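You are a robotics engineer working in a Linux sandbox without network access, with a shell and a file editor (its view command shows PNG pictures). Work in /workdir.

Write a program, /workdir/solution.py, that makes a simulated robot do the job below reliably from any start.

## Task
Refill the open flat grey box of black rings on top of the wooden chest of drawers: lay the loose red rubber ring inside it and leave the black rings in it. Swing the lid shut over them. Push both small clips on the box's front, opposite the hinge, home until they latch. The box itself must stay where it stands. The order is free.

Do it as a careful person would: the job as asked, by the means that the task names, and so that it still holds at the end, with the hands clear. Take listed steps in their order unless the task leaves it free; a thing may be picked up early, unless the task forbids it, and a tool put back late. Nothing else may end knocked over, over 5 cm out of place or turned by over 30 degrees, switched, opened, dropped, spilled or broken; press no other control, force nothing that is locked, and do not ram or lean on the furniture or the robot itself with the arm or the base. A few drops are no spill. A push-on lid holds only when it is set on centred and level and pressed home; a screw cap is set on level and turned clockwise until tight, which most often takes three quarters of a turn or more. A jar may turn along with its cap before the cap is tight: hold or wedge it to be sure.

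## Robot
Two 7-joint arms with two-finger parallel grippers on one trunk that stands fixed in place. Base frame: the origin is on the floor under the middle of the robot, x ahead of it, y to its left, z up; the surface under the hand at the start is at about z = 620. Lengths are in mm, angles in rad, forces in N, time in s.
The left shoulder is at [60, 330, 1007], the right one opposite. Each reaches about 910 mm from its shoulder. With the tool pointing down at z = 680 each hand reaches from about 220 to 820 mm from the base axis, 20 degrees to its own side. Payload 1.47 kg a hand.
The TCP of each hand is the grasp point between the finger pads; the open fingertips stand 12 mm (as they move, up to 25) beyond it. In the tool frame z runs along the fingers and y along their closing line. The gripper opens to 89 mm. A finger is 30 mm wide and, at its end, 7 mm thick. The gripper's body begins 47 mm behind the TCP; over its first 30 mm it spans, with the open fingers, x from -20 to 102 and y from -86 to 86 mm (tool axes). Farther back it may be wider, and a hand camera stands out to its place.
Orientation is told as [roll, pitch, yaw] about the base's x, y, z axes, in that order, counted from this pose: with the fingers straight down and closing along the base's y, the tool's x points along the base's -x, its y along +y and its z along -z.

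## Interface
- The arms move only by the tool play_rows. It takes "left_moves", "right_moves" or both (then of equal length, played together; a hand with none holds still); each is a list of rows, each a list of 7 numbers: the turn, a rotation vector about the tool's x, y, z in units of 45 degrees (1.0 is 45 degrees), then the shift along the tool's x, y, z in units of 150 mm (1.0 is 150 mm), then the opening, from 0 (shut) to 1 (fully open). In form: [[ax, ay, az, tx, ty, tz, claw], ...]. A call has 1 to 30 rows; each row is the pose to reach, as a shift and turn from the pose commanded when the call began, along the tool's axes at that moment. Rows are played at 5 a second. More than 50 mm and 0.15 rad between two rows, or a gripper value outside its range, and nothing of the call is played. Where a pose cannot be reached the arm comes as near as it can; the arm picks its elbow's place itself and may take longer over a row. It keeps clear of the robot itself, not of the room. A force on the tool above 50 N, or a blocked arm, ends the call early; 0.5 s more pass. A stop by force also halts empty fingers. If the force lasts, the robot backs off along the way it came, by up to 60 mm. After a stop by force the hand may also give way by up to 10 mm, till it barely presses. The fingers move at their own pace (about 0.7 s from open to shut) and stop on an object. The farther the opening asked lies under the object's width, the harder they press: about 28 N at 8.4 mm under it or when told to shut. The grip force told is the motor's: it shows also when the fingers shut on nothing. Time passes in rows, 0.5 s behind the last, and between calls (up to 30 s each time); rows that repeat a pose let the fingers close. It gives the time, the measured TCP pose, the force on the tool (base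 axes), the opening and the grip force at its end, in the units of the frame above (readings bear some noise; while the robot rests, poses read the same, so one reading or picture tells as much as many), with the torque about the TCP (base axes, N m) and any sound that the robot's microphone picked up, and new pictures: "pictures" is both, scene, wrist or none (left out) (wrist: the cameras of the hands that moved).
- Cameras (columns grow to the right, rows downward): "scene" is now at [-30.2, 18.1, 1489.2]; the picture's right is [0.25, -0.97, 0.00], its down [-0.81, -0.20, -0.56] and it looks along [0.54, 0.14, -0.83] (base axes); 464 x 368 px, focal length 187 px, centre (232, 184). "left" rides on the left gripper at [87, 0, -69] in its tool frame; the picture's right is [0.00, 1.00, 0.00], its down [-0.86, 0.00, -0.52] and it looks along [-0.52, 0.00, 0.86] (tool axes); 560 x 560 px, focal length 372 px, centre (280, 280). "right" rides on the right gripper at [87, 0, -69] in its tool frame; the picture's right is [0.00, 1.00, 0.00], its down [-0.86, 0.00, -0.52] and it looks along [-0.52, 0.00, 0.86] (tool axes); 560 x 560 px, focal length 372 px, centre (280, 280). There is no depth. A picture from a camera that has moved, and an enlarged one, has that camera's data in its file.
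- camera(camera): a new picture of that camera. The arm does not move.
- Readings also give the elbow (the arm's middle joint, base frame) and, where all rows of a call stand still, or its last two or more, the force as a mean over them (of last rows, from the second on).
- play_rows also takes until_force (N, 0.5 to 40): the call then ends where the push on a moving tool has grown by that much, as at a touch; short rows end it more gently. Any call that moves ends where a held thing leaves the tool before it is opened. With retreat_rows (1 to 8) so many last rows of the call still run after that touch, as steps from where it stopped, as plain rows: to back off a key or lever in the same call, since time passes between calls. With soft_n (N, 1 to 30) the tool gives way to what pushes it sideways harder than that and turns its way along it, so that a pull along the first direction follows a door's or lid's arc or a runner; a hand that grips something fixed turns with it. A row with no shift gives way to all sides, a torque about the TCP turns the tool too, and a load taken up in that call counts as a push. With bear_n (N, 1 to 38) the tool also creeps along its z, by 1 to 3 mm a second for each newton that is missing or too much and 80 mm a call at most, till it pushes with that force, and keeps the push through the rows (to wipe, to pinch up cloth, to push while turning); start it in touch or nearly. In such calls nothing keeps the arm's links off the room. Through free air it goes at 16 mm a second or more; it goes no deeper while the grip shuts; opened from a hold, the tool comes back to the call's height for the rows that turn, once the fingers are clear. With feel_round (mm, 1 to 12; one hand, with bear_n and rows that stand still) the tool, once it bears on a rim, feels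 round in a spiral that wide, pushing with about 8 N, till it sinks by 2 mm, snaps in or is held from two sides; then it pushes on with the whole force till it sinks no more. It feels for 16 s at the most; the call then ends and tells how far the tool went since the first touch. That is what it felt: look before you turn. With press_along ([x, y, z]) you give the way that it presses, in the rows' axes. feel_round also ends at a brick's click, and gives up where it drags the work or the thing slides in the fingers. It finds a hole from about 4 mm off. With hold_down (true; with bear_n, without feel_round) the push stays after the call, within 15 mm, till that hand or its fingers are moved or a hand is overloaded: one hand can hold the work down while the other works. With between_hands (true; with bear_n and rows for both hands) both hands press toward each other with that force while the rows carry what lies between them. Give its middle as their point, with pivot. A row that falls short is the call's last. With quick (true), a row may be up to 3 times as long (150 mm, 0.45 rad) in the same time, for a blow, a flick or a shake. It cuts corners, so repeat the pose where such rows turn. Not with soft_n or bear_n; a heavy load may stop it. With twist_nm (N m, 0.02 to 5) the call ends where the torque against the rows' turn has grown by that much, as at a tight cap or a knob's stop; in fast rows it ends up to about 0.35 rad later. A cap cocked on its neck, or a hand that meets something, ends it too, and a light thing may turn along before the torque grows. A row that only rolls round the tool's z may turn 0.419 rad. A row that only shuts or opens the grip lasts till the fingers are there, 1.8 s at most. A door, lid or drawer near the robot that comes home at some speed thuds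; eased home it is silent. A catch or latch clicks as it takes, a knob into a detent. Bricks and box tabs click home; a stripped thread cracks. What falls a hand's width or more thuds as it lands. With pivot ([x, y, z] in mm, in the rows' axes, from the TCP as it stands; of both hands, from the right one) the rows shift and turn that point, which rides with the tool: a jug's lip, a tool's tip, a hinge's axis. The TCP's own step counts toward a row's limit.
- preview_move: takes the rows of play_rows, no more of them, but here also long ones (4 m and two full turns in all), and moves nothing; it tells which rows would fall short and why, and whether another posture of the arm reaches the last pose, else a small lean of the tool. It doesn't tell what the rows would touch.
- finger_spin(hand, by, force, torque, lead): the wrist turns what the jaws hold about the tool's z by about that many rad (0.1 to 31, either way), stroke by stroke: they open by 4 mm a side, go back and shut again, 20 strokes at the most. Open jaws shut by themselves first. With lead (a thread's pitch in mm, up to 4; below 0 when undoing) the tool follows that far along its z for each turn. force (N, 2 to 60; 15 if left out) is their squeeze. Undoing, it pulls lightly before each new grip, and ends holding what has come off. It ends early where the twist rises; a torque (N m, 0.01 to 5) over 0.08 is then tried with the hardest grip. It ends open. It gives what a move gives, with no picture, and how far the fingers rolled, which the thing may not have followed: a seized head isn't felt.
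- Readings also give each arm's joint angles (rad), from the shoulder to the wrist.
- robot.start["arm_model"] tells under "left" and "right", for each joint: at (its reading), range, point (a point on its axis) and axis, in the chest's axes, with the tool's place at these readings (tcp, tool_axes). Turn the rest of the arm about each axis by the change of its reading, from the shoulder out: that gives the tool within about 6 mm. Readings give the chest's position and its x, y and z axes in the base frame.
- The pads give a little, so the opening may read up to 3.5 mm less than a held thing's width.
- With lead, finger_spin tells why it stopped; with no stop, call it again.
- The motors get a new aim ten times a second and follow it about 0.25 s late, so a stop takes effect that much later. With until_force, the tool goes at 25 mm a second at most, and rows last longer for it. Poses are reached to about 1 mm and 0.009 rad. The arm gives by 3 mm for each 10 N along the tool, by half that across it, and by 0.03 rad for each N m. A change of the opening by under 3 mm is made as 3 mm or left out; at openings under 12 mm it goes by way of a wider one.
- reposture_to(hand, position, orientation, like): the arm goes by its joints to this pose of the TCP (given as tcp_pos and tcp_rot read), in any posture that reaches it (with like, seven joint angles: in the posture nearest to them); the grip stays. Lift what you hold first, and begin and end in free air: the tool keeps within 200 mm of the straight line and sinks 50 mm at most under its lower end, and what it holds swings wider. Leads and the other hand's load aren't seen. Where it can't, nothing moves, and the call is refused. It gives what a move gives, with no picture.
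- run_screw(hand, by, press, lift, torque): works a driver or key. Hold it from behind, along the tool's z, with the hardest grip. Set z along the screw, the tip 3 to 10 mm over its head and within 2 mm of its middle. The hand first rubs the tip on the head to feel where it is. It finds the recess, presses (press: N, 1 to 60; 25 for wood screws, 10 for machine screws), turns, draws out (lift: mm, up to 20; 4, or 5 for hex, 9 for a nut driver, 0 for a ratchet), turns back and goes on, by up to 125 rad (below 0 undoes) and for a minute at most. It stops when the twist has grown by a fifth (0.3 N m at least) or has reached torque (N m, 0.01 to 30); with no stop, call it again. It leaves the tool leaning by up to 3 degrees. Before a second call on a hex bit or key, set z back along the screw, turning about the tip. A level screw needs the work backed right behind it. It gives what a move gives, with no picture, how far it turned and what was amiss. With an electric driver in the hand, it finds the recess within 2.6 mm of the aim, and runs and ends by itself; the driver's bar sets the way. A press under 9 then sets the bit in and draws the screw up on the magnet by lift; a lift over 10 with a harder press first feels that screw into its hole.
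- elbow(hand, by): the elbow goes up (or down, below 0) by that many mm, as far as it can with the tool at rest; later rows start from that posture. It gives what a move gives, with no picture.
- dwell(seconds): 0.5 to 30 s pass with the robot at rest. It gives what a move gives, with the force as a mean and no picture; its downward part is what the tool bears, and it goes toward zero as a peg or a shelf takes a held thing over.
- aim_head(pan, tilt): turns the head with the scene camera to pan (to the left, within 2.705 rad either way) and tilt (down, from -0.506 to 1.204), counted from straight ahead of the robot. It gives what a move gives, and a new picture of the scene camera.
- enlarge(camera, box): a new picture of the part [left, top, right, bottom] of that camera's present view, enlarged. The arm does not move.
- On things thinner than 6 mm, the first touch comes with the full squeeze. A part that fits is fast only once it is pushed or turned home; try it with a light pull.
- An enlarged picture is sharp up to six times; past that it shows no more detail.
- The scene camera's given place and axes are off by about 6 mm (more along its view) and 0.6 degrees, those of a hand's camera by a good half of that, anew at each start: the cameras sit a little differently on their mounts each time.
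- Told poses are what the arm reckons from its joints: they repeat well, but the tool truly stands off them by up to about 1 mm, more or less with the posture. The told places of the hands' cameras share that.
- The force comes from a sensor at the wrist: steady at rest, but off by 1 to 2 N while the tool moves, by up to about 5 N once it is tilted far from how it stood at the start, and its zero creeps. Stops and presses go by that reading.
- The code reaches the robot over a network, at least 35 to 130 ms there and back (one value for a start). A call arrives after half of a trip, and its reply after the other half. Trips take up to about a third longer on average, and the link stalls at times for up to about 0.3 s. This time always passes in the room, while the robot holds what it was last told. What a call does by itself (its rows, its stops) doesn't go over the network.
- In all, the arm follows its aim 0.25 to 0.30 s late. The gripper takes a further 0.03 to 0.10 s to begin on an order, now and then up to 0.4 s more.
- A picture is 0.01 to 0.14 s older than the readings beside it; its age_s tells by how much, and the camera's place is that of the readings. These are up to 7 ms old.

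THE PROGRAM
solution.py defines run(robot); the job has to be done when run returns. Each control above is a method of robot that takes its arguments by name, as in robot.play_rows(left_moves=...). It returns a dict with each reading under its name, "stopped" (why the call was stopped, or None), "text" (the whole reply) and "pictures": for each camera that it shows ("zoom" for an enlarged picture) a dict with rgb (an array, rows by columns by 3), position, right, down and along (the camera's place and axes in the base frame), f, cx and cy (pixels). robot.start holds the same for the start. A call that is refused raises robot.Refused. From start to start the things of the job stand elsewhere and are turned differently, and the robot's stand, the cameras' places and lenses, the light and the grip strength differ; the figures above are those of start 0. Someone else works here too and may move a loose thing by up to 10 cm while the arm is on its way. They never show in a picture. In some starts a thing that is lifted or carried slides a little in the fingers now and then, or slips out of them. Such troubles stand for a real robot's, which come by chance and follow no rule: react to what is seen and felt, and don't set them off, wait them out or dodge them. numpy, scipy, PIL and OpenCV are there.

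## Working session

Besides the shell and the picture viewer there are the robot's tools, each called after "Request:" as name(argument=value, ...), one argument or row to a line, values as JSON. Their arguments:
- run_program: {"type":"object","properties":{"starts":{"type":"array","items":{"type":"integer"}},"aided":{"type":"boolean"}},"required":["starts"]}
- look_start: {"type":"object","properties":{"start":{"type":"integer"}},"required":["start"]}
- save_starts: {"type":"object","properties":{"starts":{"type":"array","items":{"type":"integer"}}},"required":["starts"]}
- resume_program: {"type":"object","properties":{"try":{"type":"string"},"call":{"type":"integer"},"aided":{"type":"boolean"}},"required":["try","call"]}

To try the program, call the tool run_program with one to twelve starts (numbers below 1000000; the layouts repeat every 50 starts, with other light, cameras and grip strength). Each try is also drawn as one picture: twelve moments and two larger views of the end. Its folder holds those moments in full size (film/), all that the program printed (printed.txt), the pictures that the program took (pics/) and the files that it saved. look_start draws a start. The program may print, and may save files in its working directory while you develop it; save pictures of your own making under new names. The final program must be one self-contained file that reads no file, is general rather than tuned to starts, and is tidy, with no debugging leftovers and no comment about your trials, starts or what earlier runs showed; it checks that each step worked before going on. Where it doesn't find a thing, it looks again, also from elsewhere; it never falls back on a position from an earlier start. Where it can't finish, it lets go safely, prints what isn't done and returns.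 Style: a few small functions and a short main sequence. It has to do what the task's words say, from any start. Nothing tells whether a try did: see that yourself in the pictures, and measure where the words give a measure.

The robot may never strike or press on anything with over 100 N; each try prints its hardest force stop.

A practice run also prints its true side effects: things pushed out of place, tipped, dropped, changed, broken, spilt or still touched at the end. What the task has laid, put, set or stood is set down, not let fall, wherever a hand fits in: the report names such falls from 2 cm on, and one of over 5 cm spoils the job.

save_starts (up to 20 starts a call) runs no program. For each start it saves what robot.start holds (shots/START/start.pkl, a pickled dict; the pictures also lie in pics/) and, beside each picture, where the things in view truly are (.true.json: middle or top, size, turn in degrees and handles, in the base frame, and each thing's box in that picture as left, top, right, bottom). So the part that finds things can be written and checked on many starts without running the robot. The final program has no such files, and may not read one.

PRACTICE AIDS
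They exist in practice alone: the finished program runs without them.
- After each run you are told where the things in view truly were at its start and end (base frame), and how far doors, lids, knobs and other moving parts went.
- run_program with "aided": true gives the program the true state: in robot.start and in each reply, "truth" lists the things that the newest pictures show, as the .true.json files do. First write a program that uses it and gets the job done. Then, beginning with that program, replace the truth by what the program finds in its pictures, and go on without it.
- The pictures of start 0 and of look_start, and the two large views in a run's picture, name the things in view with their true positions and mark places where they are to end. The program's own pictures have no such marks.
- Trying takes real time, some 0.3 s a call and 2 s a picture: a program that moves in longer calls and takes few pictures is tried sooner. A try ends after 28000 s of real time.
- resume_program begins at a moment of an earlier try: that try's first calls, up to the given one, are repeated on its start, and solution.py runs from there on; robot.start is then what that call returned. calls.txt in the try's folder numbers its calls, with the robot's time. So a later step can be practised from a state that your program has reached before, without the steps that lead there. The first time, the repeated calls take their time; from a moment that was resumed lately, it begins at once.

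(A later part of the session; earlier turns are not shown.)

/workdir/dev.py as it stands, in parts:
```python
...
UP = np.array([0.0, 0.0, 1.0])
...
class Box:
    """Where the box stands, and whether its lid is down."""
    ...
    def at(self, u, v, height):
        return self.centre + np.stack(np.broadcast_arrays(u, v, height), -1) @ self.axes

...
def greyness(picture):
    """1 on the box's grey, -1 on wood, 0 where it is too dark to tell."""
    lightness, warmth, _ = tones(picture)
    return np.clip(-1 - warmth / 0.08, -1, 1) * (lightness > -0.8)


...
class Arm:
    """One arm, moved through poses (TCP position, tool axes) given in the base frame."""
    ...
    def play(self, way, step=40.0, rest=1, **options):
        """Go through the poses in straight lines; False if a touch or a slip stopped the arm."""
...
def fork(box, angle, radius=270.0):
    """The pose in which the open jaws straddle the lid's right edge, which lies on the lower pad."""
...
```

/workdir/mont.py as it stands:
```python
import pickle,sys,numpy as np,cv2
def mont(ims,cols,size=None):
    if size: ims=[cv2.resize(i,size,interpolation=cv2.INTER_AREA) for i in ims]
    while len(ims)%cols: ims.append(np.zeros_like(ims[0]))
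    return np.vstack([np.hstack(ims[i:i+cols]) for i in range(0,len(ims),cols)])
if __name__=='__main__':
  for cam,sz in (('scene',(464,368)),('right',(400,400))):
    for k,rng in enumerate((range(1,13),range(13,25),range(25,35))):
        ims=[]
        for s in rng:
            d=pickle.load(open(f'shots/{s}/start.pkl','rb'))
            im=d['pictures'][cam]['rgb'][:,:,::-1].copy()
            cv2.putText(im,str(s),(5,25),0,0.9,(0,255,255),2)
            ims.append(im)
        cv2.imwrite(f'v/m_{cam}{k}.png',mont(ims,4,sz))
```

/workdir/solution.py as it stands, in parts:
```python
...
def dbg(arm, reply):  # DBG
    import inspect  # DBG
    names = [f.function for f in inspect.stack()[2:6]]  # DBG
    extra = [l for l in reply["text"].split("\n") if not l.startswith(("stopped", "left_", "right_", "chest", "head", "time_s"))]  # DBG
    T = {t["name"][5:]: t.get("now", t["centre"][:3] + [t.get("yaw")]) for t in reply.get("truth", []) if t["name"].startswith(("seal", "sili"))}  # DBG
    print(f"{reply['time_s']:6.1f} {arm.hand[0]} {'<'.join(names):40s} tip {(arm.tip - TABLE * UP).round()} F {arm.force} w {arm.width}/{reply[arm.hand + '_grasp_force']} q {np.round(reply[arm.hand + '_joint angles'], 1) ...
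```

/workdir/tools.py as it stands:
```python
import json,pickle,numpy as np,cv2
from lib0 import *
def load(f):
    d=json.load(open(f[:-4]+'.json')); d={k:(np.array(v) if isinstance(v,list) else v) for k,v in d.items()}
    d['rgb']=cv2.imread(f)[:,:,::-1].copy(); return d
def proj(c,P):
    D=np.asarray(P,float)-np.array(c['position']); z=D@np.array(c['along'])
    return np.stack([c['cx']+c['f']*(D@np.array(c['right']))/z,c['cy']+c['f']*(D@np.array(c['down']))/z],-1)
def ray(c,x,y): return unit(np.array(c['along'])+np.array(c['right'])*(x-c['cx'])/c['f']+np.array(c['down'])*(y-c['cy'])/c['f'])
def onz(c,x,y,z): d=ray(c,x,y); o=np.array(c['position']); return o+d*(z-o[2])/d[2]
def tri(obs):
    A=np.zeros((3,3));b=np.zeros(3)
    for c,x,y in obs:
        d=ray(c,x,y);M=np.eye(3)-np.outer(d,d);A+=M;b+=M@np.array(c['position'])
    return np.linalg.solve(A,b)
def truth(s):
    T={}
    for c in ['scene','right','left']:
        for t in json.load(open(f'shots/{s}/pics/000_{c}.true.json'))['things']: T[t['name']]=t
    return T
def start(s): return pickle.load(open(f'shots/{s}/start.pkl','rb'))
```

```bash
cd /workdir && sed -i 's/if not l.startswith(("stopped", "left_", "right_", "chest", "head", "time_s"))/if not l.startswith(("stopped", "left", "right", "chest", "head", "time_s"))/' dev.py && sed -E 's/(left|right) joints allow[^]]*\]//' runs/010_start11/printed.txt | cut -c1-220; ls runs/010_start11 runs/010_start11/pics
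```

```text
   0.0 l __init__<run<<module><_run_code          tip [330. 211. 541.] F [0. 0. 0.] w 88.8/0.0 q [ 1.2 -0.6 -0.4  1.9 -0.3  1.8 -2.4] 
   0.0 r __init__<run<<module><_run_code          tip [ 367. -138.  521.] F [0. 0. 0.] w 88.8/0.0 q [ 1.  -0.4 -0.4  1.8 -0.1  1.7 -2.4] 
  ring [355.  37.] 1.0
  ring [352.   44.5] 1.0
  ring [334.  40.] 0.35
  ring [355.  37.] 1.0
  ring [352.   44.5] 1.0
  ring [334.  40.] 0.35
   7.0 l play<travel<park<run                     tip [359. 393. 453.] F [-0.2 -0.5  0.2] w 88.8/0.1 q [ 0.2 -0.6 -0.3  2.2 -0.1  1.5  0.1]  
   8.0 l play<travel<park<run                     tip [360. 400. 450.] F [-0.3 -0.5  0.5] w 88.8/0.0 q [ 0.1 -0.6 -0.3  2.2 -0.1  1.5  0.2]  
  spot [590.   5.] -30 0.76
  13.9 r play<travel<look_down<search             tip [556. -18. 309.] F [ 0.  -0.2 -0.3] w 88.8/0.1 q [ 0.8  0.1 -0.2  2.1  0.1  0.5 -0. ]  
  spot [580.  30.] -30 0.76
  fit [582.4  29.3] -29.24 -0.23 dark 0.071
  17.5 r play<travel<look_down<search             tip [ 413. -339.  310.] F [0.  0.2 0.2] w 88.8/0.1 q [ 0.6 -0.3 -0.8  2.3  0.2  1.2 -2.1]  
  spot [ 625. -620.] 4 0.31
  21.1 r play<travel<look_down<search             tip [ 563. -319.  309.] F [ 0.  -0.2 -0.3] w 88.8/0.0 q [ 0.5 -0.1 -0.5  2.3  0.3  0.6 -0.7]  
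  spot [645. -35.] -27 0.37
  24.4 r play<travel<look_down<search             tip [404. -41. 308.] F [-0.1 -0.1  0.1] w 88.8/0.0 q [ 0.8 -0.2 -0.3  2.4  0.5  0.8 -1.4]  
  spot [580.  15.] -30 0.66
  fit [583.7  10.6] -29.26 -0.19 dark 0.085
  27.0 r play<travel<look_down<search             tip [427. 216. 311.] F [ 0.2 -0.4  0.1] w 88.8/0.1 q [ 1.2  0.3 -0.2  1.8  0.1  0.6 -0.1]  
  spot [590.  20.] -30 0.54
  fit [611.8   7.6] -30.17 -0.36 dark 0.149
  29.6 r play<travel<look_down<search             tip [576. -15. 308.] F [0.1 0.  0. ] w 88.8/0.0 q [ 0.9  0.2 -0.4  2.   0.1  0.5 -0.1]  
  spot [605.  15.] -30 0.76
  fit [630.    6.2] -29.9 -0.32 dark 0.087
  ring [352.   50.5] 0.83
  free [-10. -40.] 60.0
  33.1 r play<travel<look_down<search             tip [360.  11. 310.] F [ 0.1 -0.2  0.2] w 88.8/0.1 q [ 1.  -0.2 -0.3  2.4  0.4  0.8 -1.4]  
  ring [347.5  44.5] 1.0
  heading 150 clearance 54
  35.9 r play<travel<pick_up<refill               tip [347.  45. 310.] F [ 0.2  0.  -0.1] w 70.0/0.1 q [ 1.1  0.  -0.2  2.1  0.   1.1 -1.7]  
  37.3 r play<pick_up<refill<run                  tip [347.  44. 220.] F [0.3 0.  0.2] w 70.0/0.1 q [ 1.1  0.1 -0.2  2.2  0.   0.8 -1.7]  
  ring [352.  40.] 1.0
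  45.2 r play<pick_up<refill<run                  tip [353.  41.  45.] F [ 0.1 -0.2  0.2] w 70.0/0.0 q [ 1.   0.6 -0.1  2.2  0.2  0.4 -1.8]  
  ring [352.   41.5] 1.0
  48.9 r play<pick_up<refill<run                  tip [352.  42.  -5.] F [ 0.  -0.5  1.1] w 70.0/0.3 q [ 1.   0.7 -0.1  2.2  0.2  0.3 -1.9] stopped in row 15 (right hand): the force on the tool changed by as much as was 
  49.9 r play<shift<pick_up<refill                tip [351.  41.   2.] F [ 0.5  0.2 -0.1] w 70.0/0.1 q [ 1.   0.7 -0.1  2.2  0.2  0.3 -1.8]  
  51.6 r play<shift<grip<pick_up                  tip [352.  42.   8.] F [-1.9 -3.5 12.7] w 22.8/3.6 q [ 1.   0.7 -0.1  2.2  0.2  0.3 -1.8]  
  54.0 r play<shift<rise<look_down                tip [352.  42. 305.] F [0.2 0.  0.2] w 21.6/0.1 q [ 1.   0.  -0.1  2.1  0.   1.1 -1.7]  
  58.9 r play<travel<look_down<search             tip [594. -15. 309.] F [-0.2  0.3  0.1] w 88.8/0.1 q [ 0.9  0.2 -0.4  2.   0.2  0.5 -0.1]  
  spot [605.  15.] -30 0.75
  fit [631.7   6.5] -29.83 -0.31 dark 0.085
  ring [349.  46.] 0.7
  free [-10. -40.] 62.0
  62.3 r play<travel<look_down<search             tip [359.   6. 309.] F [ 0.3 -0.1  0.1] w 88.8/0.1 q [ 1.  -0.2 -0.3  2.4  0.5  0.8 -1.4]  
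  ring [346.  40.] 1.0
  heading 150 clearance 51
  64.8 r play<travel<pick_up<refill               tip [346.  40. 310.] F [0.1 0.  0.2] w 70.0/0.1 q [ 1.1  0.  -0.1  2.1 -0.   1.1 -1.7]  
  66.2 r play<pick_up<refill<run                  tip [346.  40. 220.] F [ 0.2 -0.3  0. ] w 70.0/0.1 q [ 1.   0.1 -0.1  2.2  0.   0.8 -1.7]  
  ring [350.5  37. ] 1.0
  74.1 r play<pick_up<refill<run                  tip [351.  37.  45.] F [ 0.2 -0.1  0.2] w 70.0/0.0 q [ 1.   0.6 -0.1  2.2  0.2  0.4 -1.8]  
  ring [350.5  37. ] 1.0
  78.0 r play<pick_up<refill<run                  tip [351.  38.  -5.] F [0.4 0.1 1.2] w 70.0/0.4 q [ 1.   0.7 -0.1  2.2  0.2  0.3 -1.9] stopped in row 16 (right hand): the force on the tool changed by as much as was ask
  79.0 r play<shift<pick_up<refill                tip [350.  37.   2.] F [ 0.2 -0.1  0.1] w 70.0/0.1 q [ 1.   0.7 -0.1  2.2  0.2  0.3 -1.9]  
  80.8 r play<shift<grip<pick_up                  tip [351.  38.   7.] F [-1.7 -2.1 11.3] w 22.4/2.4 q [ 1.   0.7 -0.1  2.2  0.2  0.3 -1.8]  
  83.2 r play<shift<rise<look_down                tip [349.  37. 305.] F [ 0.  -0.2  0.3] w 21.6/0.0 q [ 1.   0.  -0.1  2.1  0.   1.  -1.7]  
  88.0 r play<travel<look_down<search             tip [597. -13. 310.] F [-0.1 -0.1  0.2] w 88.8/0.0 q [ 0.9  0.3 -0.4  2.   0.2  0.5 -0.1]  
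  spot [605.  15.] -30 0.75
  fit [631.6   7. ] -29.92 -0.31 dark 0.086
  ring [347.5  43. ] 0.7
  free [-10. -42.] 60.0
  91.5 r play<travel<look_down<search             tip [358.   3. 310.] F [0.2 0.  0.2] w 88.8/0.1 q [ 0.9 -0.2 -0.3  2.4  0.5  0.8 -1.5]  
  ring [344.5  37. ] 1.0
  heading 150 clearance 53
  94.0 r play<travel<pick_up<refill               tip [345.  37. 310.] F [ 0.3 -0.4  0.1] w 69.6/0.2 q [ 1.   0.  -0.1  2.1  0.   1.1 -1.7]  
  95.4 r play<pick_up<refill<run                  tip [345.  37. 221.] F [ 0.3 -0.1  0.2] w 69.6/0.1 q [ 1.   0.1 -0.1  2.2  0.   0.8 -1.7]  
  ring [349.  34.] 1.0
 103.3 r play<pick_up<refill<run                  tip [349.  34.  45.] F [ 0.1 -0.1  0.3] w 69.6/0.0 q [ 1.   0.6 -0.1  2.2  0.2  0.4 -1.8]  
  ring [349.   35.5] 1.0
 107.1 r play<pick_up<refill<run                  tip [348.  36.  -5.] F [0.1 0.1 1.1] w 70.0/0.8 q [ 1.   0.7 -0.1  2.2  0.2  0.3 -1.8] stopped in row 16 (right hand): the force on the tool changed by as much as was ask
 108.2 r play<shift<pick_up<refill                tip [349.  36.   2.] F [0.2 0.2 0.1] w 69.6/0.1 q [ 1.   0.7 -0.1  2.2  0.2  0.3 -1.8]  
 109.9 r play<shift<grip<pick_up                  tip [349.  36.   8.] F [0.1 0.  1.1] w 20.0/0.0 q [ 1.   0.7 -0.1  2.2  0.2  0.3 -1.8] stopped in row 2 (right hand): the held thing left the tool; the commanded pose is 
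 112.3 r play<shift<rise<look_down                tip [349.  37. 310.] F [ 0.3 -0.1  0.1] w 20.0/0.1 q [ 1.   0.  -0.1  2.1  0.   1.1 -1.7]  
 117.1 r play<travel<look_down<search             tip [596. -14. 309.] F [-0.1 -0.1  0. ] w 88.8/0.1 q [ 0.9  0.2 -0.4  2.   0.2  0.5 -0.1]  
  spot [605.  15.] -30 0.75
  fit [631.7   6.4] -29.94 -0.3 dark 0.086
  ring [347.5  41.5] 0.74
  free [-10. -42.] 60.0
 120.6 r play<travel<look_down<search             tip [358.   1. 310.] F [0.1 0.  0.3] w 88.8/0.1 q [ 0.9 -0.2 -0.2  2.4  0.5  0.9 -1.5]  
  ring [344.5  35.5] 1.0
  heading 150 clearance 52
 123.1 r play<travel<pick_up<refill               tip [345.  35. 309.] F [ 0.  -0.1  0.2] w 70.0/0.1 q [ 1.  -0.  -0.1  2.1  0.   1.1 -1.7]  
 124.5 r play<pick_up<refill<run                  tip [344.  35. 220.] F [ 0.2 -0.3  0.2] w 70.0/0.1 q [ 1.   0.1 -0.1  2.2  0.   0.8 -1.7]  
  ring [347.5  32.5] 1.0
 132.4 r play<pick_up<refill<run                  tip [347.  32.  45.] F [ 0.  -0.1  0.2] w 70.0/0.0 q [ 1.   0.5 -0.1  2.2  0.1  0.4 -1.8]  
  ring [349.  34.] 1.0
 136.3 r play<pick_up<refill<run                  tip [349.  34.  -5.] F [ 0.  -0.4  1. ] w 70.0/0.9 q [ 1.   0.7 -0.1  2.2  0.1  0.3 -1.8] stopped in row 16 (right hand): the force on the tool changed by as much as was 
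 137.3 r play<shift<pick_up<refill                tip [349.  35.   2.] F [ 0.1 -0.2  0.1] w 70.0/0.1 q [ 1.   0.7 -0.1  2.2  0.1  0.3 -1.8]  
 139.1 r play<shift<grip<pick_up                  tip [349.  35.   2.] F [ 0.  -0.2  0.4] w 25.2/9.4 q [ 1.   0.7 -0.1  2.2  0.1  0.3 -1.8]  
 140.6 r play<shift<pick_up<refill                tip [350.  34.  32.] F [ 0.  -0.3  0.1] w 25.2/10.0 q [ 1.   0.6 -0.1  2.2  0.1  0.3 -1.8]  
 142.2 r play<shift<pick_up<refill                tip [350.  34. 167.] F [-0.1  0.   0. ] w 25.2/9.1 q [ 1.   0.2 -0.1  2.2  0.   0.7 -1.7]  
 147.0 r play<travel<lay_in<refill                tip [602. -25. 165.] F [-0.1  0.   0. ] w 25.2/9.6 q [ 0.9  0.7 -0.5  1.5  0.4  1.  -0.2]  
  spot [610.   0.] -30 0.44
  fit [609.    1.5] -29.79 -0.31 dark 0.111
 149.2 r play<lay_in<refill<run                   tip [580. -30.  54.] F [ 0.  -0.1  0.2] w 25.2/9.6 q [ 0.9  0.9 -0.4  1.6  0.5  0.7 -0.3]  
 152.3 r play<shift<set_down<lay_in               tip [580. -29.   5.] F [-0.2 -0.3  0.4] w 25.2/9.8 q [ 0.8  1.  -0.4  1.6  0.5  0.7 -0.3] stopped in row 13 (right hand): the force on the tool changed by as much as was 
 153.3 r play<shift<set_down<lay_in               tip [580. -30.   6.] F [-0.3 -0.2  0.1] w 25.2/9.5 q [ 0.8  1.  -0.4  1.6  0.5  0.7 -0.3]  
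 155.1 r play<shift<grip<set_down                 tip [580. -30.   6.] F [0.  0.  0.2] w 57.6/0.0 q [ 0.8  1.  -0.4  1.6  0.5  0.7 -0.3]  
 156.9 r play<shift<set_down<lay_in               tip [580. -30.  46.] F [-0.3  0.  -0.2] w 57.6/0.0 q [ 0.8  0.9 -0.4  1.6  0.5  0.7 -0.3]  
 159.1 r play<shift<rise<look_down                tip [580. -30. 310.] F [-0.3 -0.1  0. ] w 57.6/0.0 q [ 0.9  0.5 -0.5  1.5  0.3  1.2 -0.2]  
 160.8 r play<travel<look_down<search             tip [597. -14. 310.] F [-0.3 -0.1  0.1] w 88.8/0.1 q [ 1.   0.3 -0.5  2.   0.2  0.5 -0.2]  
  spot [605.  15.] -30 0.74
  fit [631.9   6.6] -29.83 -0.31 dark 0.085
  ring [577.  -24.5] 1.0
 167.4 r play<travel<swing_lid<shut_lid           tip [ 542. -310.  407.] F [-0.1 -0.1  0.1] w 88.8/0.2 q [ 0.9  0.  -0.8  1.8  0.   1.3  2.6]  
 170.0 r reposture<swing_lid<shut_lid<run         tip [ 557. -295.  423.] F [-0.4 -0.1 -0.2] w 88.8/0.1 q [-0.3 -0.3  0.   2.5  1.5  1.   1.2] 
 172.1 r play<swing_lid<shut_lid<run              tip [ 750. -254.  313.] F [-0.5 -0.2 -0.1] w 88.8/0.0 q [-0.2  0.5  0.1  1.8  1.7  0.8  1. ]  
 176.9 r play<swing_lid<shut_lid<run              tip [ 815. -188.  279.] F [-0.4 -0.5 -0.1] w 88.8/0.0 q [-0.1  0.7  0.2  1.5  1.7  0.7  1.1]  
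 183.5 r play<swing_lid<shut_lid<run              tip [548. -18. 171.] F [-1.2 -1.1 -0.5] w 88.8/0.4 q [ 0.3  0.4  0.2  2.2  2.1  0.4 -0.6]  
 186.1 r play<swing_lid<shut_lid<run              tip [511.   8.  72.] F [ 0.4 -0.4 -1. ] w 88.8/0.0 q [ 0.5  0.6  0.1  2.1  2.3  0.4 -1.1]  
 188.1 r play<swing_lid<shut_lid<run              tip [487. -32.  64.] F [-0.2 -0.2 -0.3] w 88.8/0.2 q [ 0.4  0.6  0.1  2.2  2.3  0.5 -1.2]   heard: thud
 189.7 r play<shift<swing_lid<shut_lid            tip [452. -94. 134.] F [-0.2 -0.3 -0.1] w 88.8/0.0 q [ 0.3  0.2  0.1  2.5  2.1  0.5 -1. ]  
 191.9 r play<shift<rise<swing_lid                tip [452. -94. 406.] F [-0.2 -0.2 -0.1] w 88.8/0.0 q [ 0.2 -0.5  0.1  2.5  1.   0.7  0.3]  
 193.7 r reposture<swing_lid<shut_lid<run         tip [ 444. -108.  400.] F [ 0.1 -0.1 -0.1] w 88.8/0.1 q [ 0.4 -0.1  0.1  2.   0.   1.3 -0. ] 
 196.1 r play<travel<look_down<search             tip [597. -15. 309.] F [-0.1 -0.4 -0.1] w 88.8/0.0 q [ 0.4  0.2  0.1  2.  -0.1  0.5  0. ]  
  spot [630.  50.] -22 0.69
  fit [666.3  37.6] -24.05 -0.59 dark 0.0
 197.9 r play<travel<look_down<search             tip [630.  16. 309.] F [ 0.1 -0.5  0.1] w 88.8/0.1 q [ 0.4  0.4  0.1  1.8 -0.1  0.6  0.1]  
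  spot [635.  55.] -30 0.69
  fit [666.6  38.3] -24.02 -0.58 dark 0.0
 200.1 l play<shift<grip<run                      tip [361. 400. 450.] F [-0.3 -0.4 -0.6] w 0.0/22.2 q [ 0.1 -0.6 -0.3  2.2 -0.1  1.5  0.2]  
 201.7 r play<travel<hold_box<latch               tip [624.  -8. 166.] F [-0.1 -0.1 -0.1] w 0.0/23.0 q [ 0.4  0.6  0.1  2.  -0.2  0.1  0.1]  
 202.9 r play<hold_box<latch<run                  tip [624.  -8.  91.] F [-0.1 -0.5  0.1] w 0.0/22.3 q [ 0.5  0.7 -0.   2.  -0.2 -0.1  0.2]  
 204.6 r play<shift<hold_box<latch                tip [624.  -8.  74.] F [ 0.2 -0.3  0.6] w 0.0/21.9 q [ 0.5  0.8 -0.   1.9 -0.2 -0.1  0.2] stopped in row 6 (right hand): the force on the tool changed by as much as was a
  lid top 73.7
 207.7 r play<shift<hold_box<latch                tip [624.  -8.  74.] F [-1.1 -3.6 29.3] w 0.0/21.6 q [ 0.5  0.8 -0.   2.  -0.2 -0.1  0.2]  
 211.0 l play<travel<push_clip<latch              tip [436.  75. 220.] F [-0.4  0.1 -0.1] w 0.0/23.2 q [ 0.2  0.1  0.4  2.3 -0.   0.8  1.8]  
 212.4 l play<push_clip<latch<run                 tip [446.  71. 120.] F [-0.2 -0.4  0.1] w 0.0/23.0 q [ 0.3  0.4  0.3  2.3 -0.2  0.5  1.9]  
 216.0 l play<push_clip<latch<run                 tip [449.  70.  52.] F [-0.6  0.1  0.5] w 0.0/23.1 q [ 0.4  0.5  0.2  2.2 -0.3  0.4  1.9]  
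 218.8 l play<push_clip<latch<run                 tip [483.  54.  51.] F [-0.9  0.1 -0.7] w 0.0/22.9 q [ 0.4  0.6  0.2  2.1 -0.3  0.5  1.9]  
 219.8 l play<shift<push_clip<latch               tip [484.  54.  51.] F [-3.2  1.8  1.5] w 0.0/22.6 q [ 0.4  0.6  0.2  2.1 -0.3  0.5  1.9]  
 220.8 l play<shift<push_clip<latch               tip [484.  54.  51.] F [-5.7  2.2  2.3] w 0.0/22.7 q [ 0.4  0.6  0.2  2.1 -0.3  0.5  1.9]  
 221.8 l play<shift<push_clip<latch               tip [484.  54.  51.] F [-7.5  3.8  3.8] w 0.0/22.2 q [ 0.4  0.6  0.2  2.1 -0.3  0.5  1.9]  
 222.8 l play<shift<push_clip<latch               tip [485.  53.  51.] F [-11.1   5.9   6.2] w 0.0/22.9 q [ 0.4  0.6  0.2  2.1 -0.3  0.5  1.9]  
 223.8 l play<shift<push_clip<latch               tip [487.  53.  51.] F [-10.4   6.2   5.8] w 0.0/22.6 q [ 0.4  0.6  0.2  2.1 -0.3  0.5  1.9]  
 224.8 l play<shift<push_clip<latch               tip [488.  52.  51.] F [-12.4   6.5   8. ] w 0.0/22.6 q [ 0.4  0.6  0.2  2.  -0.3  0.5  1.9]   heard: click
  push True -14.0 -168.8
 226.3 l play<shift<push_clip<latch               tip [462.  64.  50.] F [-0.4 -0.3 -0.1] w 0.0/21.9 q [ 0.4  0.6  0.2  2.2 -0.3  0.4  1.9]  
 228.9 l play<shift<rise<push_clip                tip [463.  63. 220.] F [-0.5 -0.3 -0.1] w 0.0/22.9 q [ 0.3  0.2  0.3  2.1 -0.1  0.8  1.8]  
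 230.2 r play<shift<latch<run                     tip [624.  -7.  74.] F [-6.6 -4.2 15.5] w 0.0/22.3 q [ 0.5  0.8 -0.   1.9 -0.2 -0.1  0.2]  
 232.1 r play<shift<rise<latch                    tip [625.  -7. 300.] F [ 0.2 -0.3 -0.2] w 0.0/22.8 q [ 0.4  0.3  0.1  1.9 -0.1  0.4  0.1]  
 234.5 l play<travel<latch<run                    tip [472. 290. 310.] F [-0.6 -0.4 -0.1] w 0.0/22.5 q [ 0.  -0.2  0.1  2.3  0.   1.   1.2]  
 236.3 r play<travel<look_down<search             tip [631.  17. 309.] F [-0.1 -0.3 -0.1] w 88.8/0.1 q [ 0.4  0.4  0.2  1.8 -0.1  0.6  0.1]  
  spot [645.  40.] -24 0.7
  fit [667.   38.9] -24.03 -0.58 dark 0.0
  clip -60.0 -0.9
 238.9 r play<travel<hold_box<latch               tip [673. 103. 166.] F [ 0.2 -0.2  0. ] w 0.0/21.0 q [ 0.5  0.8  0.1  1.5 -0.2  0.3  0.1]  
 240.1 r play<hold_box<latch<run                  tip [674. 101.  91.] F [ 0.1 -0.4  0. ] w 0.0/20.1 q [ 0.5  1.   0.1  1.4 -0.2  0.2  0.1]  
 241.9 r play<shift<hold_box<latch                tip [673. 101.  74.] F [ 0.  -0.3  0.6] w 0.0/21.9 q [ 0.6  1.   0.1  1.4 -0.2  0.2  0.1] stopped in row 6 (right hand): the force on the tool changed by as much as was a
  lid top 73.7
 244.8 r play<shift<hold_box<latch                tip [673. 101.  74.] F [-2.7 -6.4 30. ] w 0.0/22.3 q [ 0.6  1.   0.   1.5 -0.2  0.1  0.2]  
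 246.6 l play<travel<push_clip<latch              tip [486. 184. 220.] F [-0.3 -0.2 -0.1] w 0.0/22.9 q [ 0.1  0.1  0.2  2.3 -0.   0.8  1.5]  
 248.0 l play<push_clip<latch<run                 tip [495. 182. 120.] F [-0.4  0.   0.1] w 0.0/22.5 q [ 0.2  0.3  0.2  2.3 -0.1  0.5  1.6]  
 251.6 l play<push_clip<latch<run                 tip [498. 180.  52.] F [-0.1  0.   0.1] w 0.0/22.4 q [ 0.2  0.5  0.1  2.2 -0.1  0.4  1.6]  
 254.3 l play<push_clip<latch<run                 tip [532. 164.  50.] F [-0.8  0.  -0.1] w 0.0/22.9 q [ 0.2  0.6  0.1  2.1 -0.1  0.4  1.6]  
 255.3 l play<shift<push_clip<latch               tip [533. 164.  51.] F [-2.3 -0.3  0. ] w 0.0/22.3 q [ 0.2  0.6  0.1  2.1 -0.1  0.4  1.6]  
 256.3 l play<shift<push_clip<latch               tip [533. 164.  51.] F [-4.7  1.1  0.9] w 0.0/22.6 q [ 0.2  0.6  0.1  2.1 -0.1  0.5  1.6]  
 257.4 l play<shift<push_clip<latch               tip [534. 164.  51.] F [-8.   2.4  3.1] w 0.0/22.6 q [ 0.2  0.6  0.1  2.1 -0.1  0.5  1.6]  
 258.4 l play<shift<push_clip<latch               tip [535. 164.  51.] F [-11.1   3.    6.4] w 0.0/23.0 q [ 0.2  0.6  0.1  2.1 -0.1  0.5  1.6]  
 259.4 l play<shift<push_clip<latch               tip [537. 163.  51.] F [-9.5  3.5  5.3] w 0.0/22.4 q [ 0.2  0.6  0.1  2.1 -0.1  0.5  1.6]   heard: click
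  push True -10.1 -169.3
 260.8 l play<shift<push_clip<latch               tip [509. 175.  50.] F [ 0.  -0.2  0.2] w 0.0/22.3 q [ 0.2  0.6  0.1  2.2 -0.1  0.4  1.6]  
 262.6 l play<shift<rise<push_clip                tip [508. 175. 220.] F [-0.6 -0.1 -0.4] w 0.0/22.3 q [ 0.2  0.2  0.1  2.2 -0.   0.8  1.5]  
 263.8 r play<shift<latch<run                     tip [677. 104.  74.] F [-4.6 -3.4 16.7] w 0.0/22.2 q [ 0.6  1.   0.1  1.4 -0.2  0.2  0.1]  
 265.8 r play<shift<rise<latch                    tip [676. 102. 296.] F [ 0.2 -0.4 -0.2] w 0.0/20.1 q [ 0.5  0.6  0.1  1.4 -0.1  0.6  0.1]  
 268.2 l play<travel<latch<run                    tip [473. 290. 310.] F [-0.2 -0.4 -0.2] w 0.0/22.6 q [ 0.1 -0.2  0.   2.3  0.   1.   1.2]  
 269.8 r play<travel<look_down<search             tip [631.  18. 309.] F [ 0.  -0.1  0. ] w 88.8/0.0 q [ 0.4  0.4  0.2  1.7 -0.1  0.6  0. ]  
  spot [645.  40.] -24 0.73
  fit [670.3  41.7] -24.33 -0.6 dark 0.0
  clip 60.0 -1.0
 274.0 r play<travel<park<run                     tip [ 359. -398.  452.] F [ 0.3 -0.4  0. ] w 88.8/0.2 q [-0.  -0.6 -0.1  2.2 -0.1  1.5  0.1]  
 276.6 l play<travel<park<run                     tip [359. 399. 450.] F [-0.1 -0.3  0.1] w 0.0/22.2 q [ 0.1 -0.6 -0.2  2.2 -0.1  1.5  0.1]  
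runs/010_start11:
calls.txt
film
film.png
obst0.png
obst1.png
obst2.png
obst3.png
pics
printed.txt
solution.py

runs/010_start11/pics:
000_left.json
000_left.png
000_right.json
000_right.png
000_scene.json
000_scene.png
006_right.json
006_right.png
008_right.json
008_right.png
011_right.json
011_right.png
013_right.json
013_right.png
016_right.json
016_right.png
018_right.json
018_right.png
021_right.json
021_right.png
024_right.json
024_right.png
027_right.json
027_right.png
035_right.json
035_right.png
037_right.json
037_right.png
041_right.json
041_right.png
044_right.json
044_right.png
052_right.json
052_right.png
054_right.json
054_right.png
058_right.json
058_right.png
061_right.json
061_right.png
069_right.json
069_right.png
071_right.json
071_right.png
075_right.json
075_right.png
078_right.json
078_right.png
086_right.json
086_right.png
096_right.json
096_right.png
098_right.json
098_right.png
112_right.json
112_right.png
114_right.json
114_right.png
140_right.json
140_right.png
162_right.json
162_right.png
```

View /workdir/runs/010_start11/film.png

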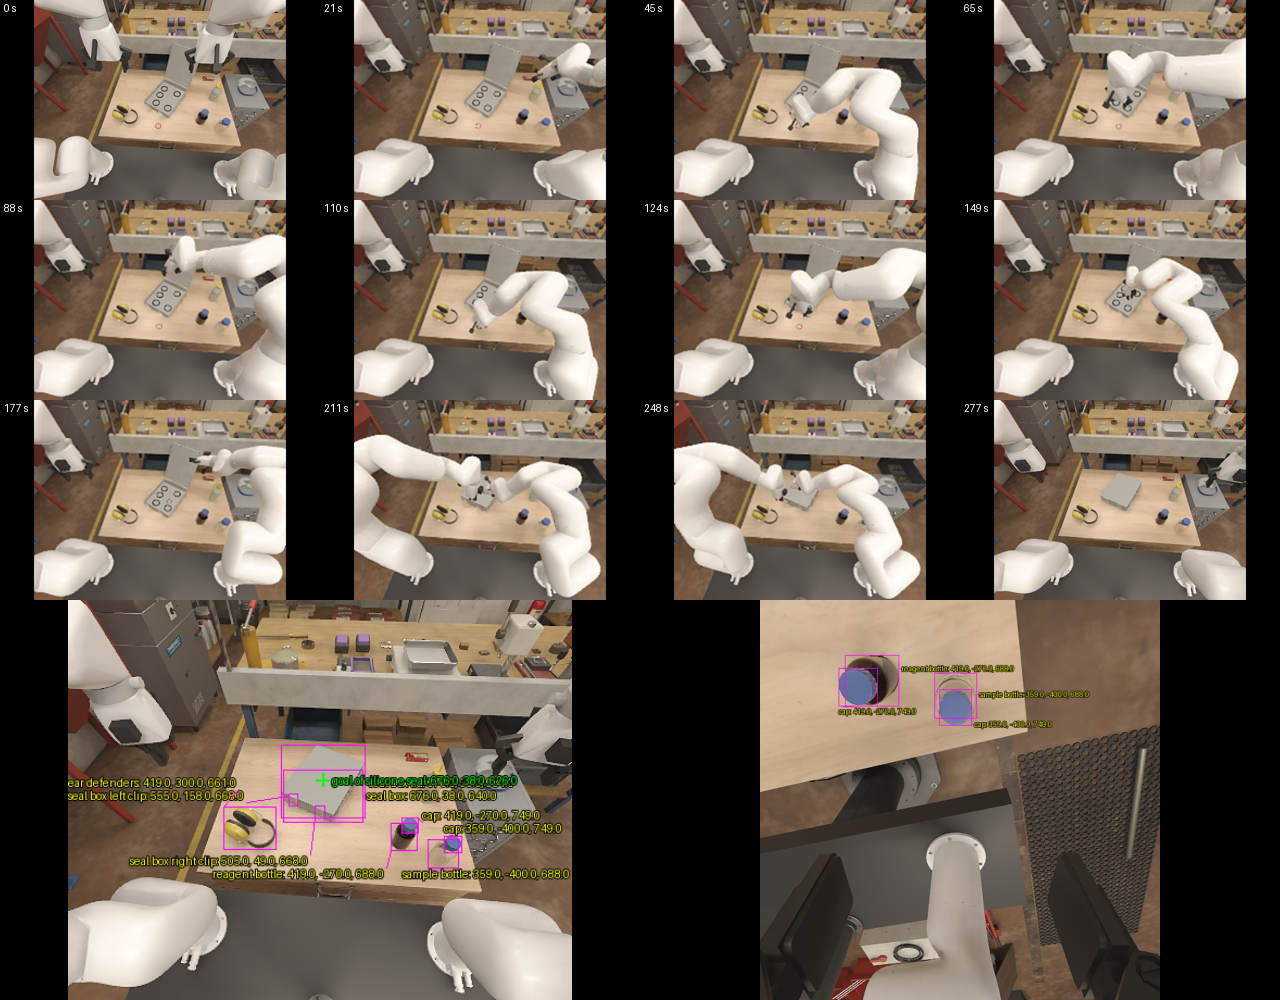

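```bash
cd /workdir && cat > ov.py <<'E'
import sys,solution as S,numpy as np,cv2
from tools import load,proj
from mont import mont
def ov(f,box,shape):
    c=load(f); im=c['rgb'][:,:,::-1].copy(); g=((S.greyness(c)+1)*127).astype(np.uint8); g=cv2.cvtColor(g,cv2.COLOR_GRAY2BGR)
    L,W,H=shape; q=proj(c,box.at(np.array([-L,-L,L,L]),np.array([-W,W,W,-W]),H))
    cv2.polylines(g,[np.int32(q*16-8)],True,(0,0,255),1,cv2.LINE_AA,4)
    return im,g
if __name__=='__main__':
    b=S.Box(619,0,np.radians(-30)); ims=[]
    for n in ('006','018','078','098'): ims+=ov(f'runs/010_start11/pics/{n}_right.png',b,S.TRAY)
    ims+=ov('runs/010_start11/pics/162_right.png',S.Box(676,38,np.radians(-24)),S.LID)
    ims+=[cv2.imread('runs/010_start11/pics/027_right.png'),cv2.imread('runs/010_start11/pics/021_right.png')]
    cv2.imwrite('v/a.png',mont(ims,4,(480,480)))
E
python3 ov.py
```

```text
(no output)
```

View /workdir/v/a.png

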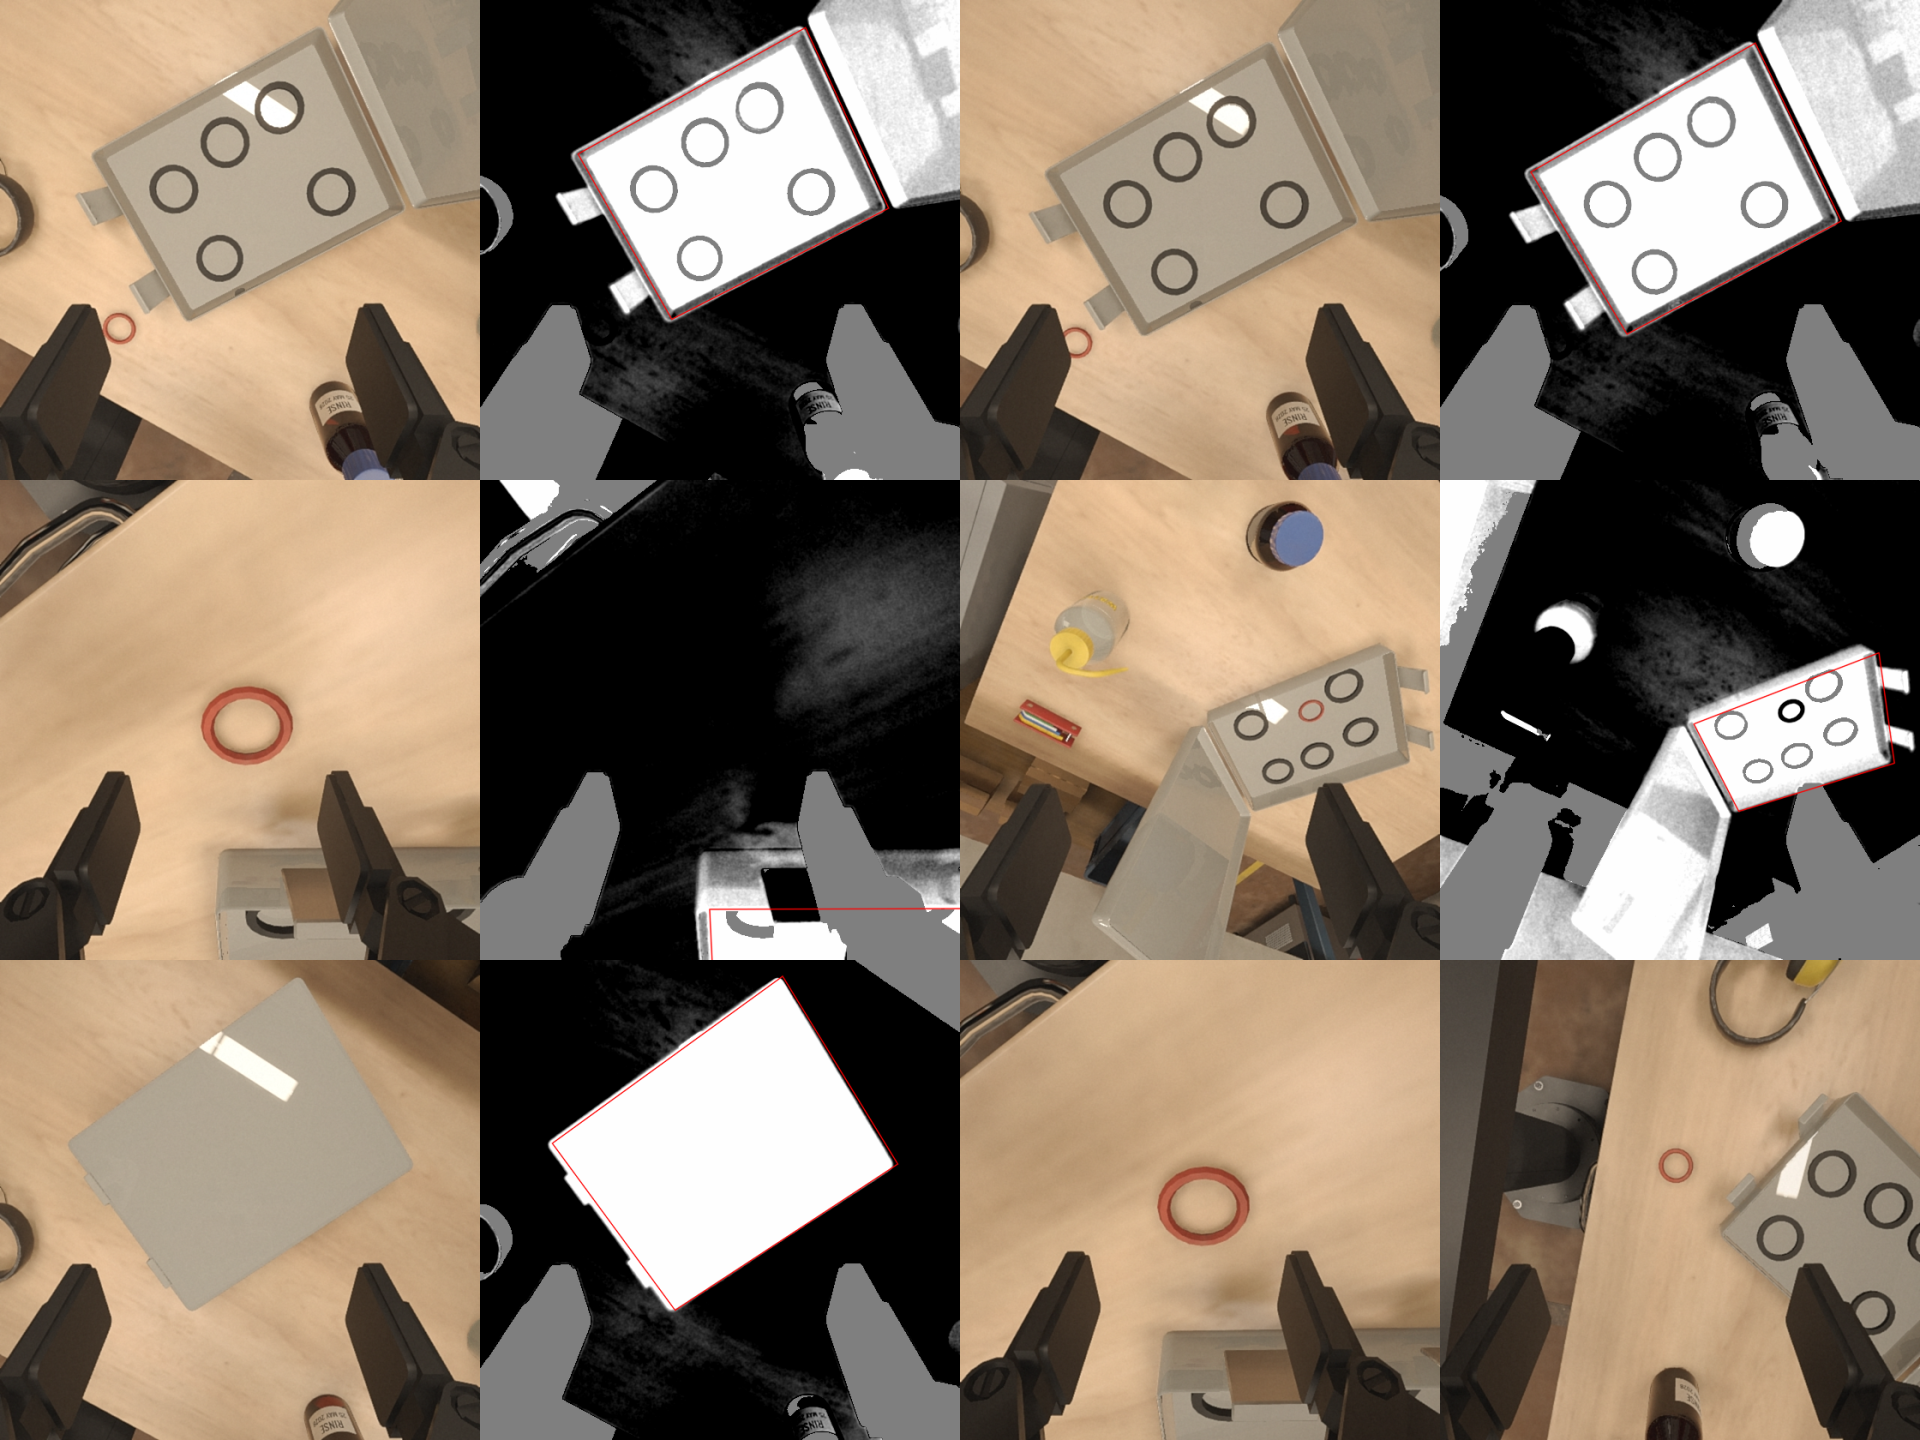

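```bash
cd /workdir && sed -n 95,112p runs/010_start11/calls.txt | cut -c1-200; ls runs/010_start11/film; ls runs/010_start11/pics | grep -c true; cat > tr.py <<'E'

def run(robot):
    arm = Arm(robot, "right")
    box = Box(631.9, 6.6, np.radians(-29.83))
    def tr(tag):
        r = robot.play_rows(right_moves=[[0,0,0,0,0,0,1]], pictures="both")
        print("   TRUE", tag, {t["name"][5:]: t.get("now", t["centre"][:3] + [t.get("yaw")]) for t in r["truth"] if t["name"] in ("seal box", "seal box lid")})
    angles = np.linspace(np.radians(106) - 0.13, 0.11, 20)
    position, axes = fork(box, angles[0])
    tr("start")
    arm.play([(position - 100 * axes[:, 2], axes)]); tr("pre")
    arm.play([(position, axes)], step=10, until_force=10); tr("in")
    for k in range(0, 20, 4):
        arm.play([fork(box, angle) for angle in angles[k:k+4]], step=15); tr(np.degrees(angles[k+3]).round())
    position, axes = fork(box, angles[-1])
    way = [(position + out * box.v + down * UP, axes) for out, down in ((-14, -1), (-24, -9), (-45, -9))]
    arm.play(way, step=12); tr("out")
E
cat dev.py tr.py > solution.py
```

```text
95 207.7 s play_rows
96 211.0 s play_rows
97 212.4 s play_rows
98 216.0 s play_rows
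99 218.8 s play_rows
100 219.8 s play_rows
101 220.8 s play_rows
102 221.8 s play_rows
103 222.8 s play_rows
104 223.8 s play_rows
105 224.8 s play_rows
106 226.3 s play_rows
107 228.9 s play_rows
108 230.2 s play_rows
109 232.1 s play_rows
110 234.5 s play_rows
111 236.3 s play_rows
112 236.4 s camera
00_0s.png
01_21s.png
02_45s.png
03_65s.png
04_88s.png
05_110s.png
06_124s.png
07_149s.png
08_177s.png
09_211s.png
10_248s.png
11_277s.png
0
```

```bash
cd /workdir && sed -n 76,88p runs/010_start11/calls.txt
```

```text
76 167.4 s play_rows
77 167.5 s camera
78 170.0 s reposture_to
79 172.1 s play_rows
80 176.9 s play_rows
81 183.5 s play_rows
82 186.1 s play_rows
83 188.1 s play_rows
84 189.7 s play_rows
85 191.9 s play_rows
86 193.7 s reposture_to
87 196.1 s play_rows
88 196.2 s camera
```

Request:
resume_program(
  try="runs/010_start11",
  call=78,
  aided=true,
)

```text
start 11: the program ran to its end; ended at 198 s after 17 calls; force stops 0; side effects: none; picture: runs/011_start11/film.png
truly, at the start (base frame, mm): silicone seal middle [354.0, 47.0, 623.0], turned -122.0 degrees; seal box middle [619.0, 0.0, 640.0], turned -120.0 degrees; seal box lid middle [821.0, -116.0, 803.0], turned to 110.0 degrees (shut 0.0, open 110.0); seal box left clip middle [499.0, 139.0, 664.0], turned to 30.0 degrees (shut 0.0, open 80.0); seal box right clip middle [439.0, 35.0, 664.0], turned to 30.0 degrees (shut 0.0, open 80.0); cap middle [419.0, -270.0, 749.0], turned 140.0 degrees
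truly, at the end (base frame, mm): silicone seal middle [598.0, -21.0, 626.0], turned 118.0 degrees; seal box middle [635.0, 13.0, 640.0], turned -119.0 degrees; seal box lid middle [635.0, 13.0, 681.0], turned to -0.0 degrees (shut 0.0, open 110.0); seal box left clip middle [511.0, 148.0, 664.0], turned to 30.0 degrees (shut 0.0, open 80.0); seal box right clip middle [454.0, 43.0, 664.0], turned to 30.0 degrees (shut 0.0, open 80.0); shaft seal middle [530.0, -12.0, 626.0], turned -121.0 degrees; shaft seal middle [569.0, 86.0, 626.0], turned -113.0 degrees; top sheet stock chest drawer middle [541.0, -30.0, 532.0], slid to 0.0 (shut 0.0, open 613.0); shaft seal middle [685.0, -88.0, 626.0], turned -126.0 degrees; shaft seal middle [658.0, 66.0, 626.0], turned -115.0 degrees; reagent bottle middle [419.0, -270.0, 688.0], turned 140.0 degrees; cap middle [419.0, -270.0, 749.0], turned 140.0 degrees; second sheet stock chest drawer middle [541.0, -30.0, 431.0], slid to 0.0 (shut 0.0, open 613.0); shaft seal middle [733.0, 33.0, 626.0], turned -123.0 degrees; sample bottle middle [359.0, -400.0, 688.0], turned 90.0 degrees; cap middle [359.0, -400.0, 749.0], turned 90.0 degrees
truly, parts that move: seal box lid turns from 0 (shut) to 110 (open) degrees: 110 at the start, -0 to 110 on the way, -0 at the end; seal box left clip turns from 0 (shut) to 80 (open) degrees: 30 at the start, 30 to 30 on the way, 30 at the end; seal box right clip turns from 0 (shut) to 80 (open) degrees: 30 at the start, 30 to 30 on the way, 30 at the end; top sheet stock chest drawer slides from 0 (shut) to 613 (open) mm: 0 at the start, 0 to 0 on the way, 0 at the end; second sheet stock chest drawer slides from 0 (shut) to 613 (open) mm: 0 at the start, 0 to 0 on the way, 0 at the end; third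 sheet stock chest drawer slides from 0 (shut) to 613 (open) mm: 0 at the start, 0 to 0 on the way, 0 at the end; counting scale pan slides from -3 (shut) to 14 (open) mm: 0 at the start, 0 to 0 on the way, 0 at the end; battery charger switch turns from 0 (shut) to 90 (open) degrees: 0 at the start, 0 to 0 on the way, 0 at the end
 170.0 r __init__<run<<module><_run_code          tip [ 557. -295.  422.] F [-0.4 -0.1 -0.2] w 88.8/0.0 q [-0.3 -0.3  0.   2.5  1.5  1.   1.2] 
   TRUE start {'box': [619.0, 0.0, 640.0, -120.0], 'box lid': 110.0}
 172.8 r play<run<<module><_run_code              tip [ 750. -254.  314.] F [-0.4 -0.4 -0.1] w 88.8/0.0 q [-0.2  0.5  0.1  1.8  1.7  0.8  1. ] 
   TRUE pre {'box': [619.0, 0.0, 640.0, -120.0], 'box lid': 110.0}
 178.4 r play<run<<module><_run_code              tip [ 815. -189.  279.] F [-0.3 -0.4  0. ] w 88.8/0.2 q [-0.1  0.7  0.2  1.5  1.7  0.7  1.1] 
   TRUE in {'box': [619.0, 0.0, 640.0, -120.0], 'box lid': 110.0}
 181.4 r play<run<<module><_run_code              tip [ 750. -157.  293.] F [ 0.2 -0.3  0. ] w 88.8/0.4 q [-0.   0.5  0.2  1.8  1.7  0.6  0.8] 
   TRUE 84.0 {'box': [619.0, 0.0, 640.0, -120.0], 'box lid': 98.1}
 184.6 r play<run<<module><_run_code              tip [ 667. -108.  282.] F [-0.2 -0.4 -0.1] w 88.8/0.0 q [0.  0.3 0.2 2.  1.8 0.5 0.4] 
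   TRUE 65.0 {'box': [624.0, 3.0, 640.0, -118.0], 'box lid': 64.8}
 187.8 r play<run<<module><_run_code              tip [598. -53. 236.] F [-1.8 -1.9 -0.2] w 88.8/0.4 q [ 0.2  0.3  0.2  2.2  1.9  0.4 -0.1] 
   TRUE 45.0 {'box': [627.0, 6.0, 640.0, -118.0], 'box lid': 45.5}
 191.0 r play<run<<module><_run_code              tip [542. -14. 162.] F [-0.9 -0.3 -0.5] w 88.8/0.1 q [ 0.3  0.4  0.2  2.2  2.1  0.4 -0.7] 
   TRUE 26.0 {'box': [629.0, 7.0, 640.0, -118.0], 'box lid': 26.3}
 194.2 r play<run<<module><_run_code              tip [511.   6.  73.] F [-0.4 -0.3 -1. ] w 88.8/0.5 q [ 0.5  0.6  0.1  2.1  2.3  0.4 -1.1] 
   TRUE 6.0 {'box': [629.0, 7.0, 640.0, -118.0], 'box lid': 7.4}
 197.0 r play<run<<module><_run_code              tip [487. -32.  64.] F [-0.1 -0.2 -0.1] w 88.8/0.1 q [ 0.4  0.6  0.1  2.2  2.4  0.5 -1.2]  heard: thud
   TRUE out {'box': [635.0, 13.0, 640.0, -119.0], 'box lid': -0.0}
```

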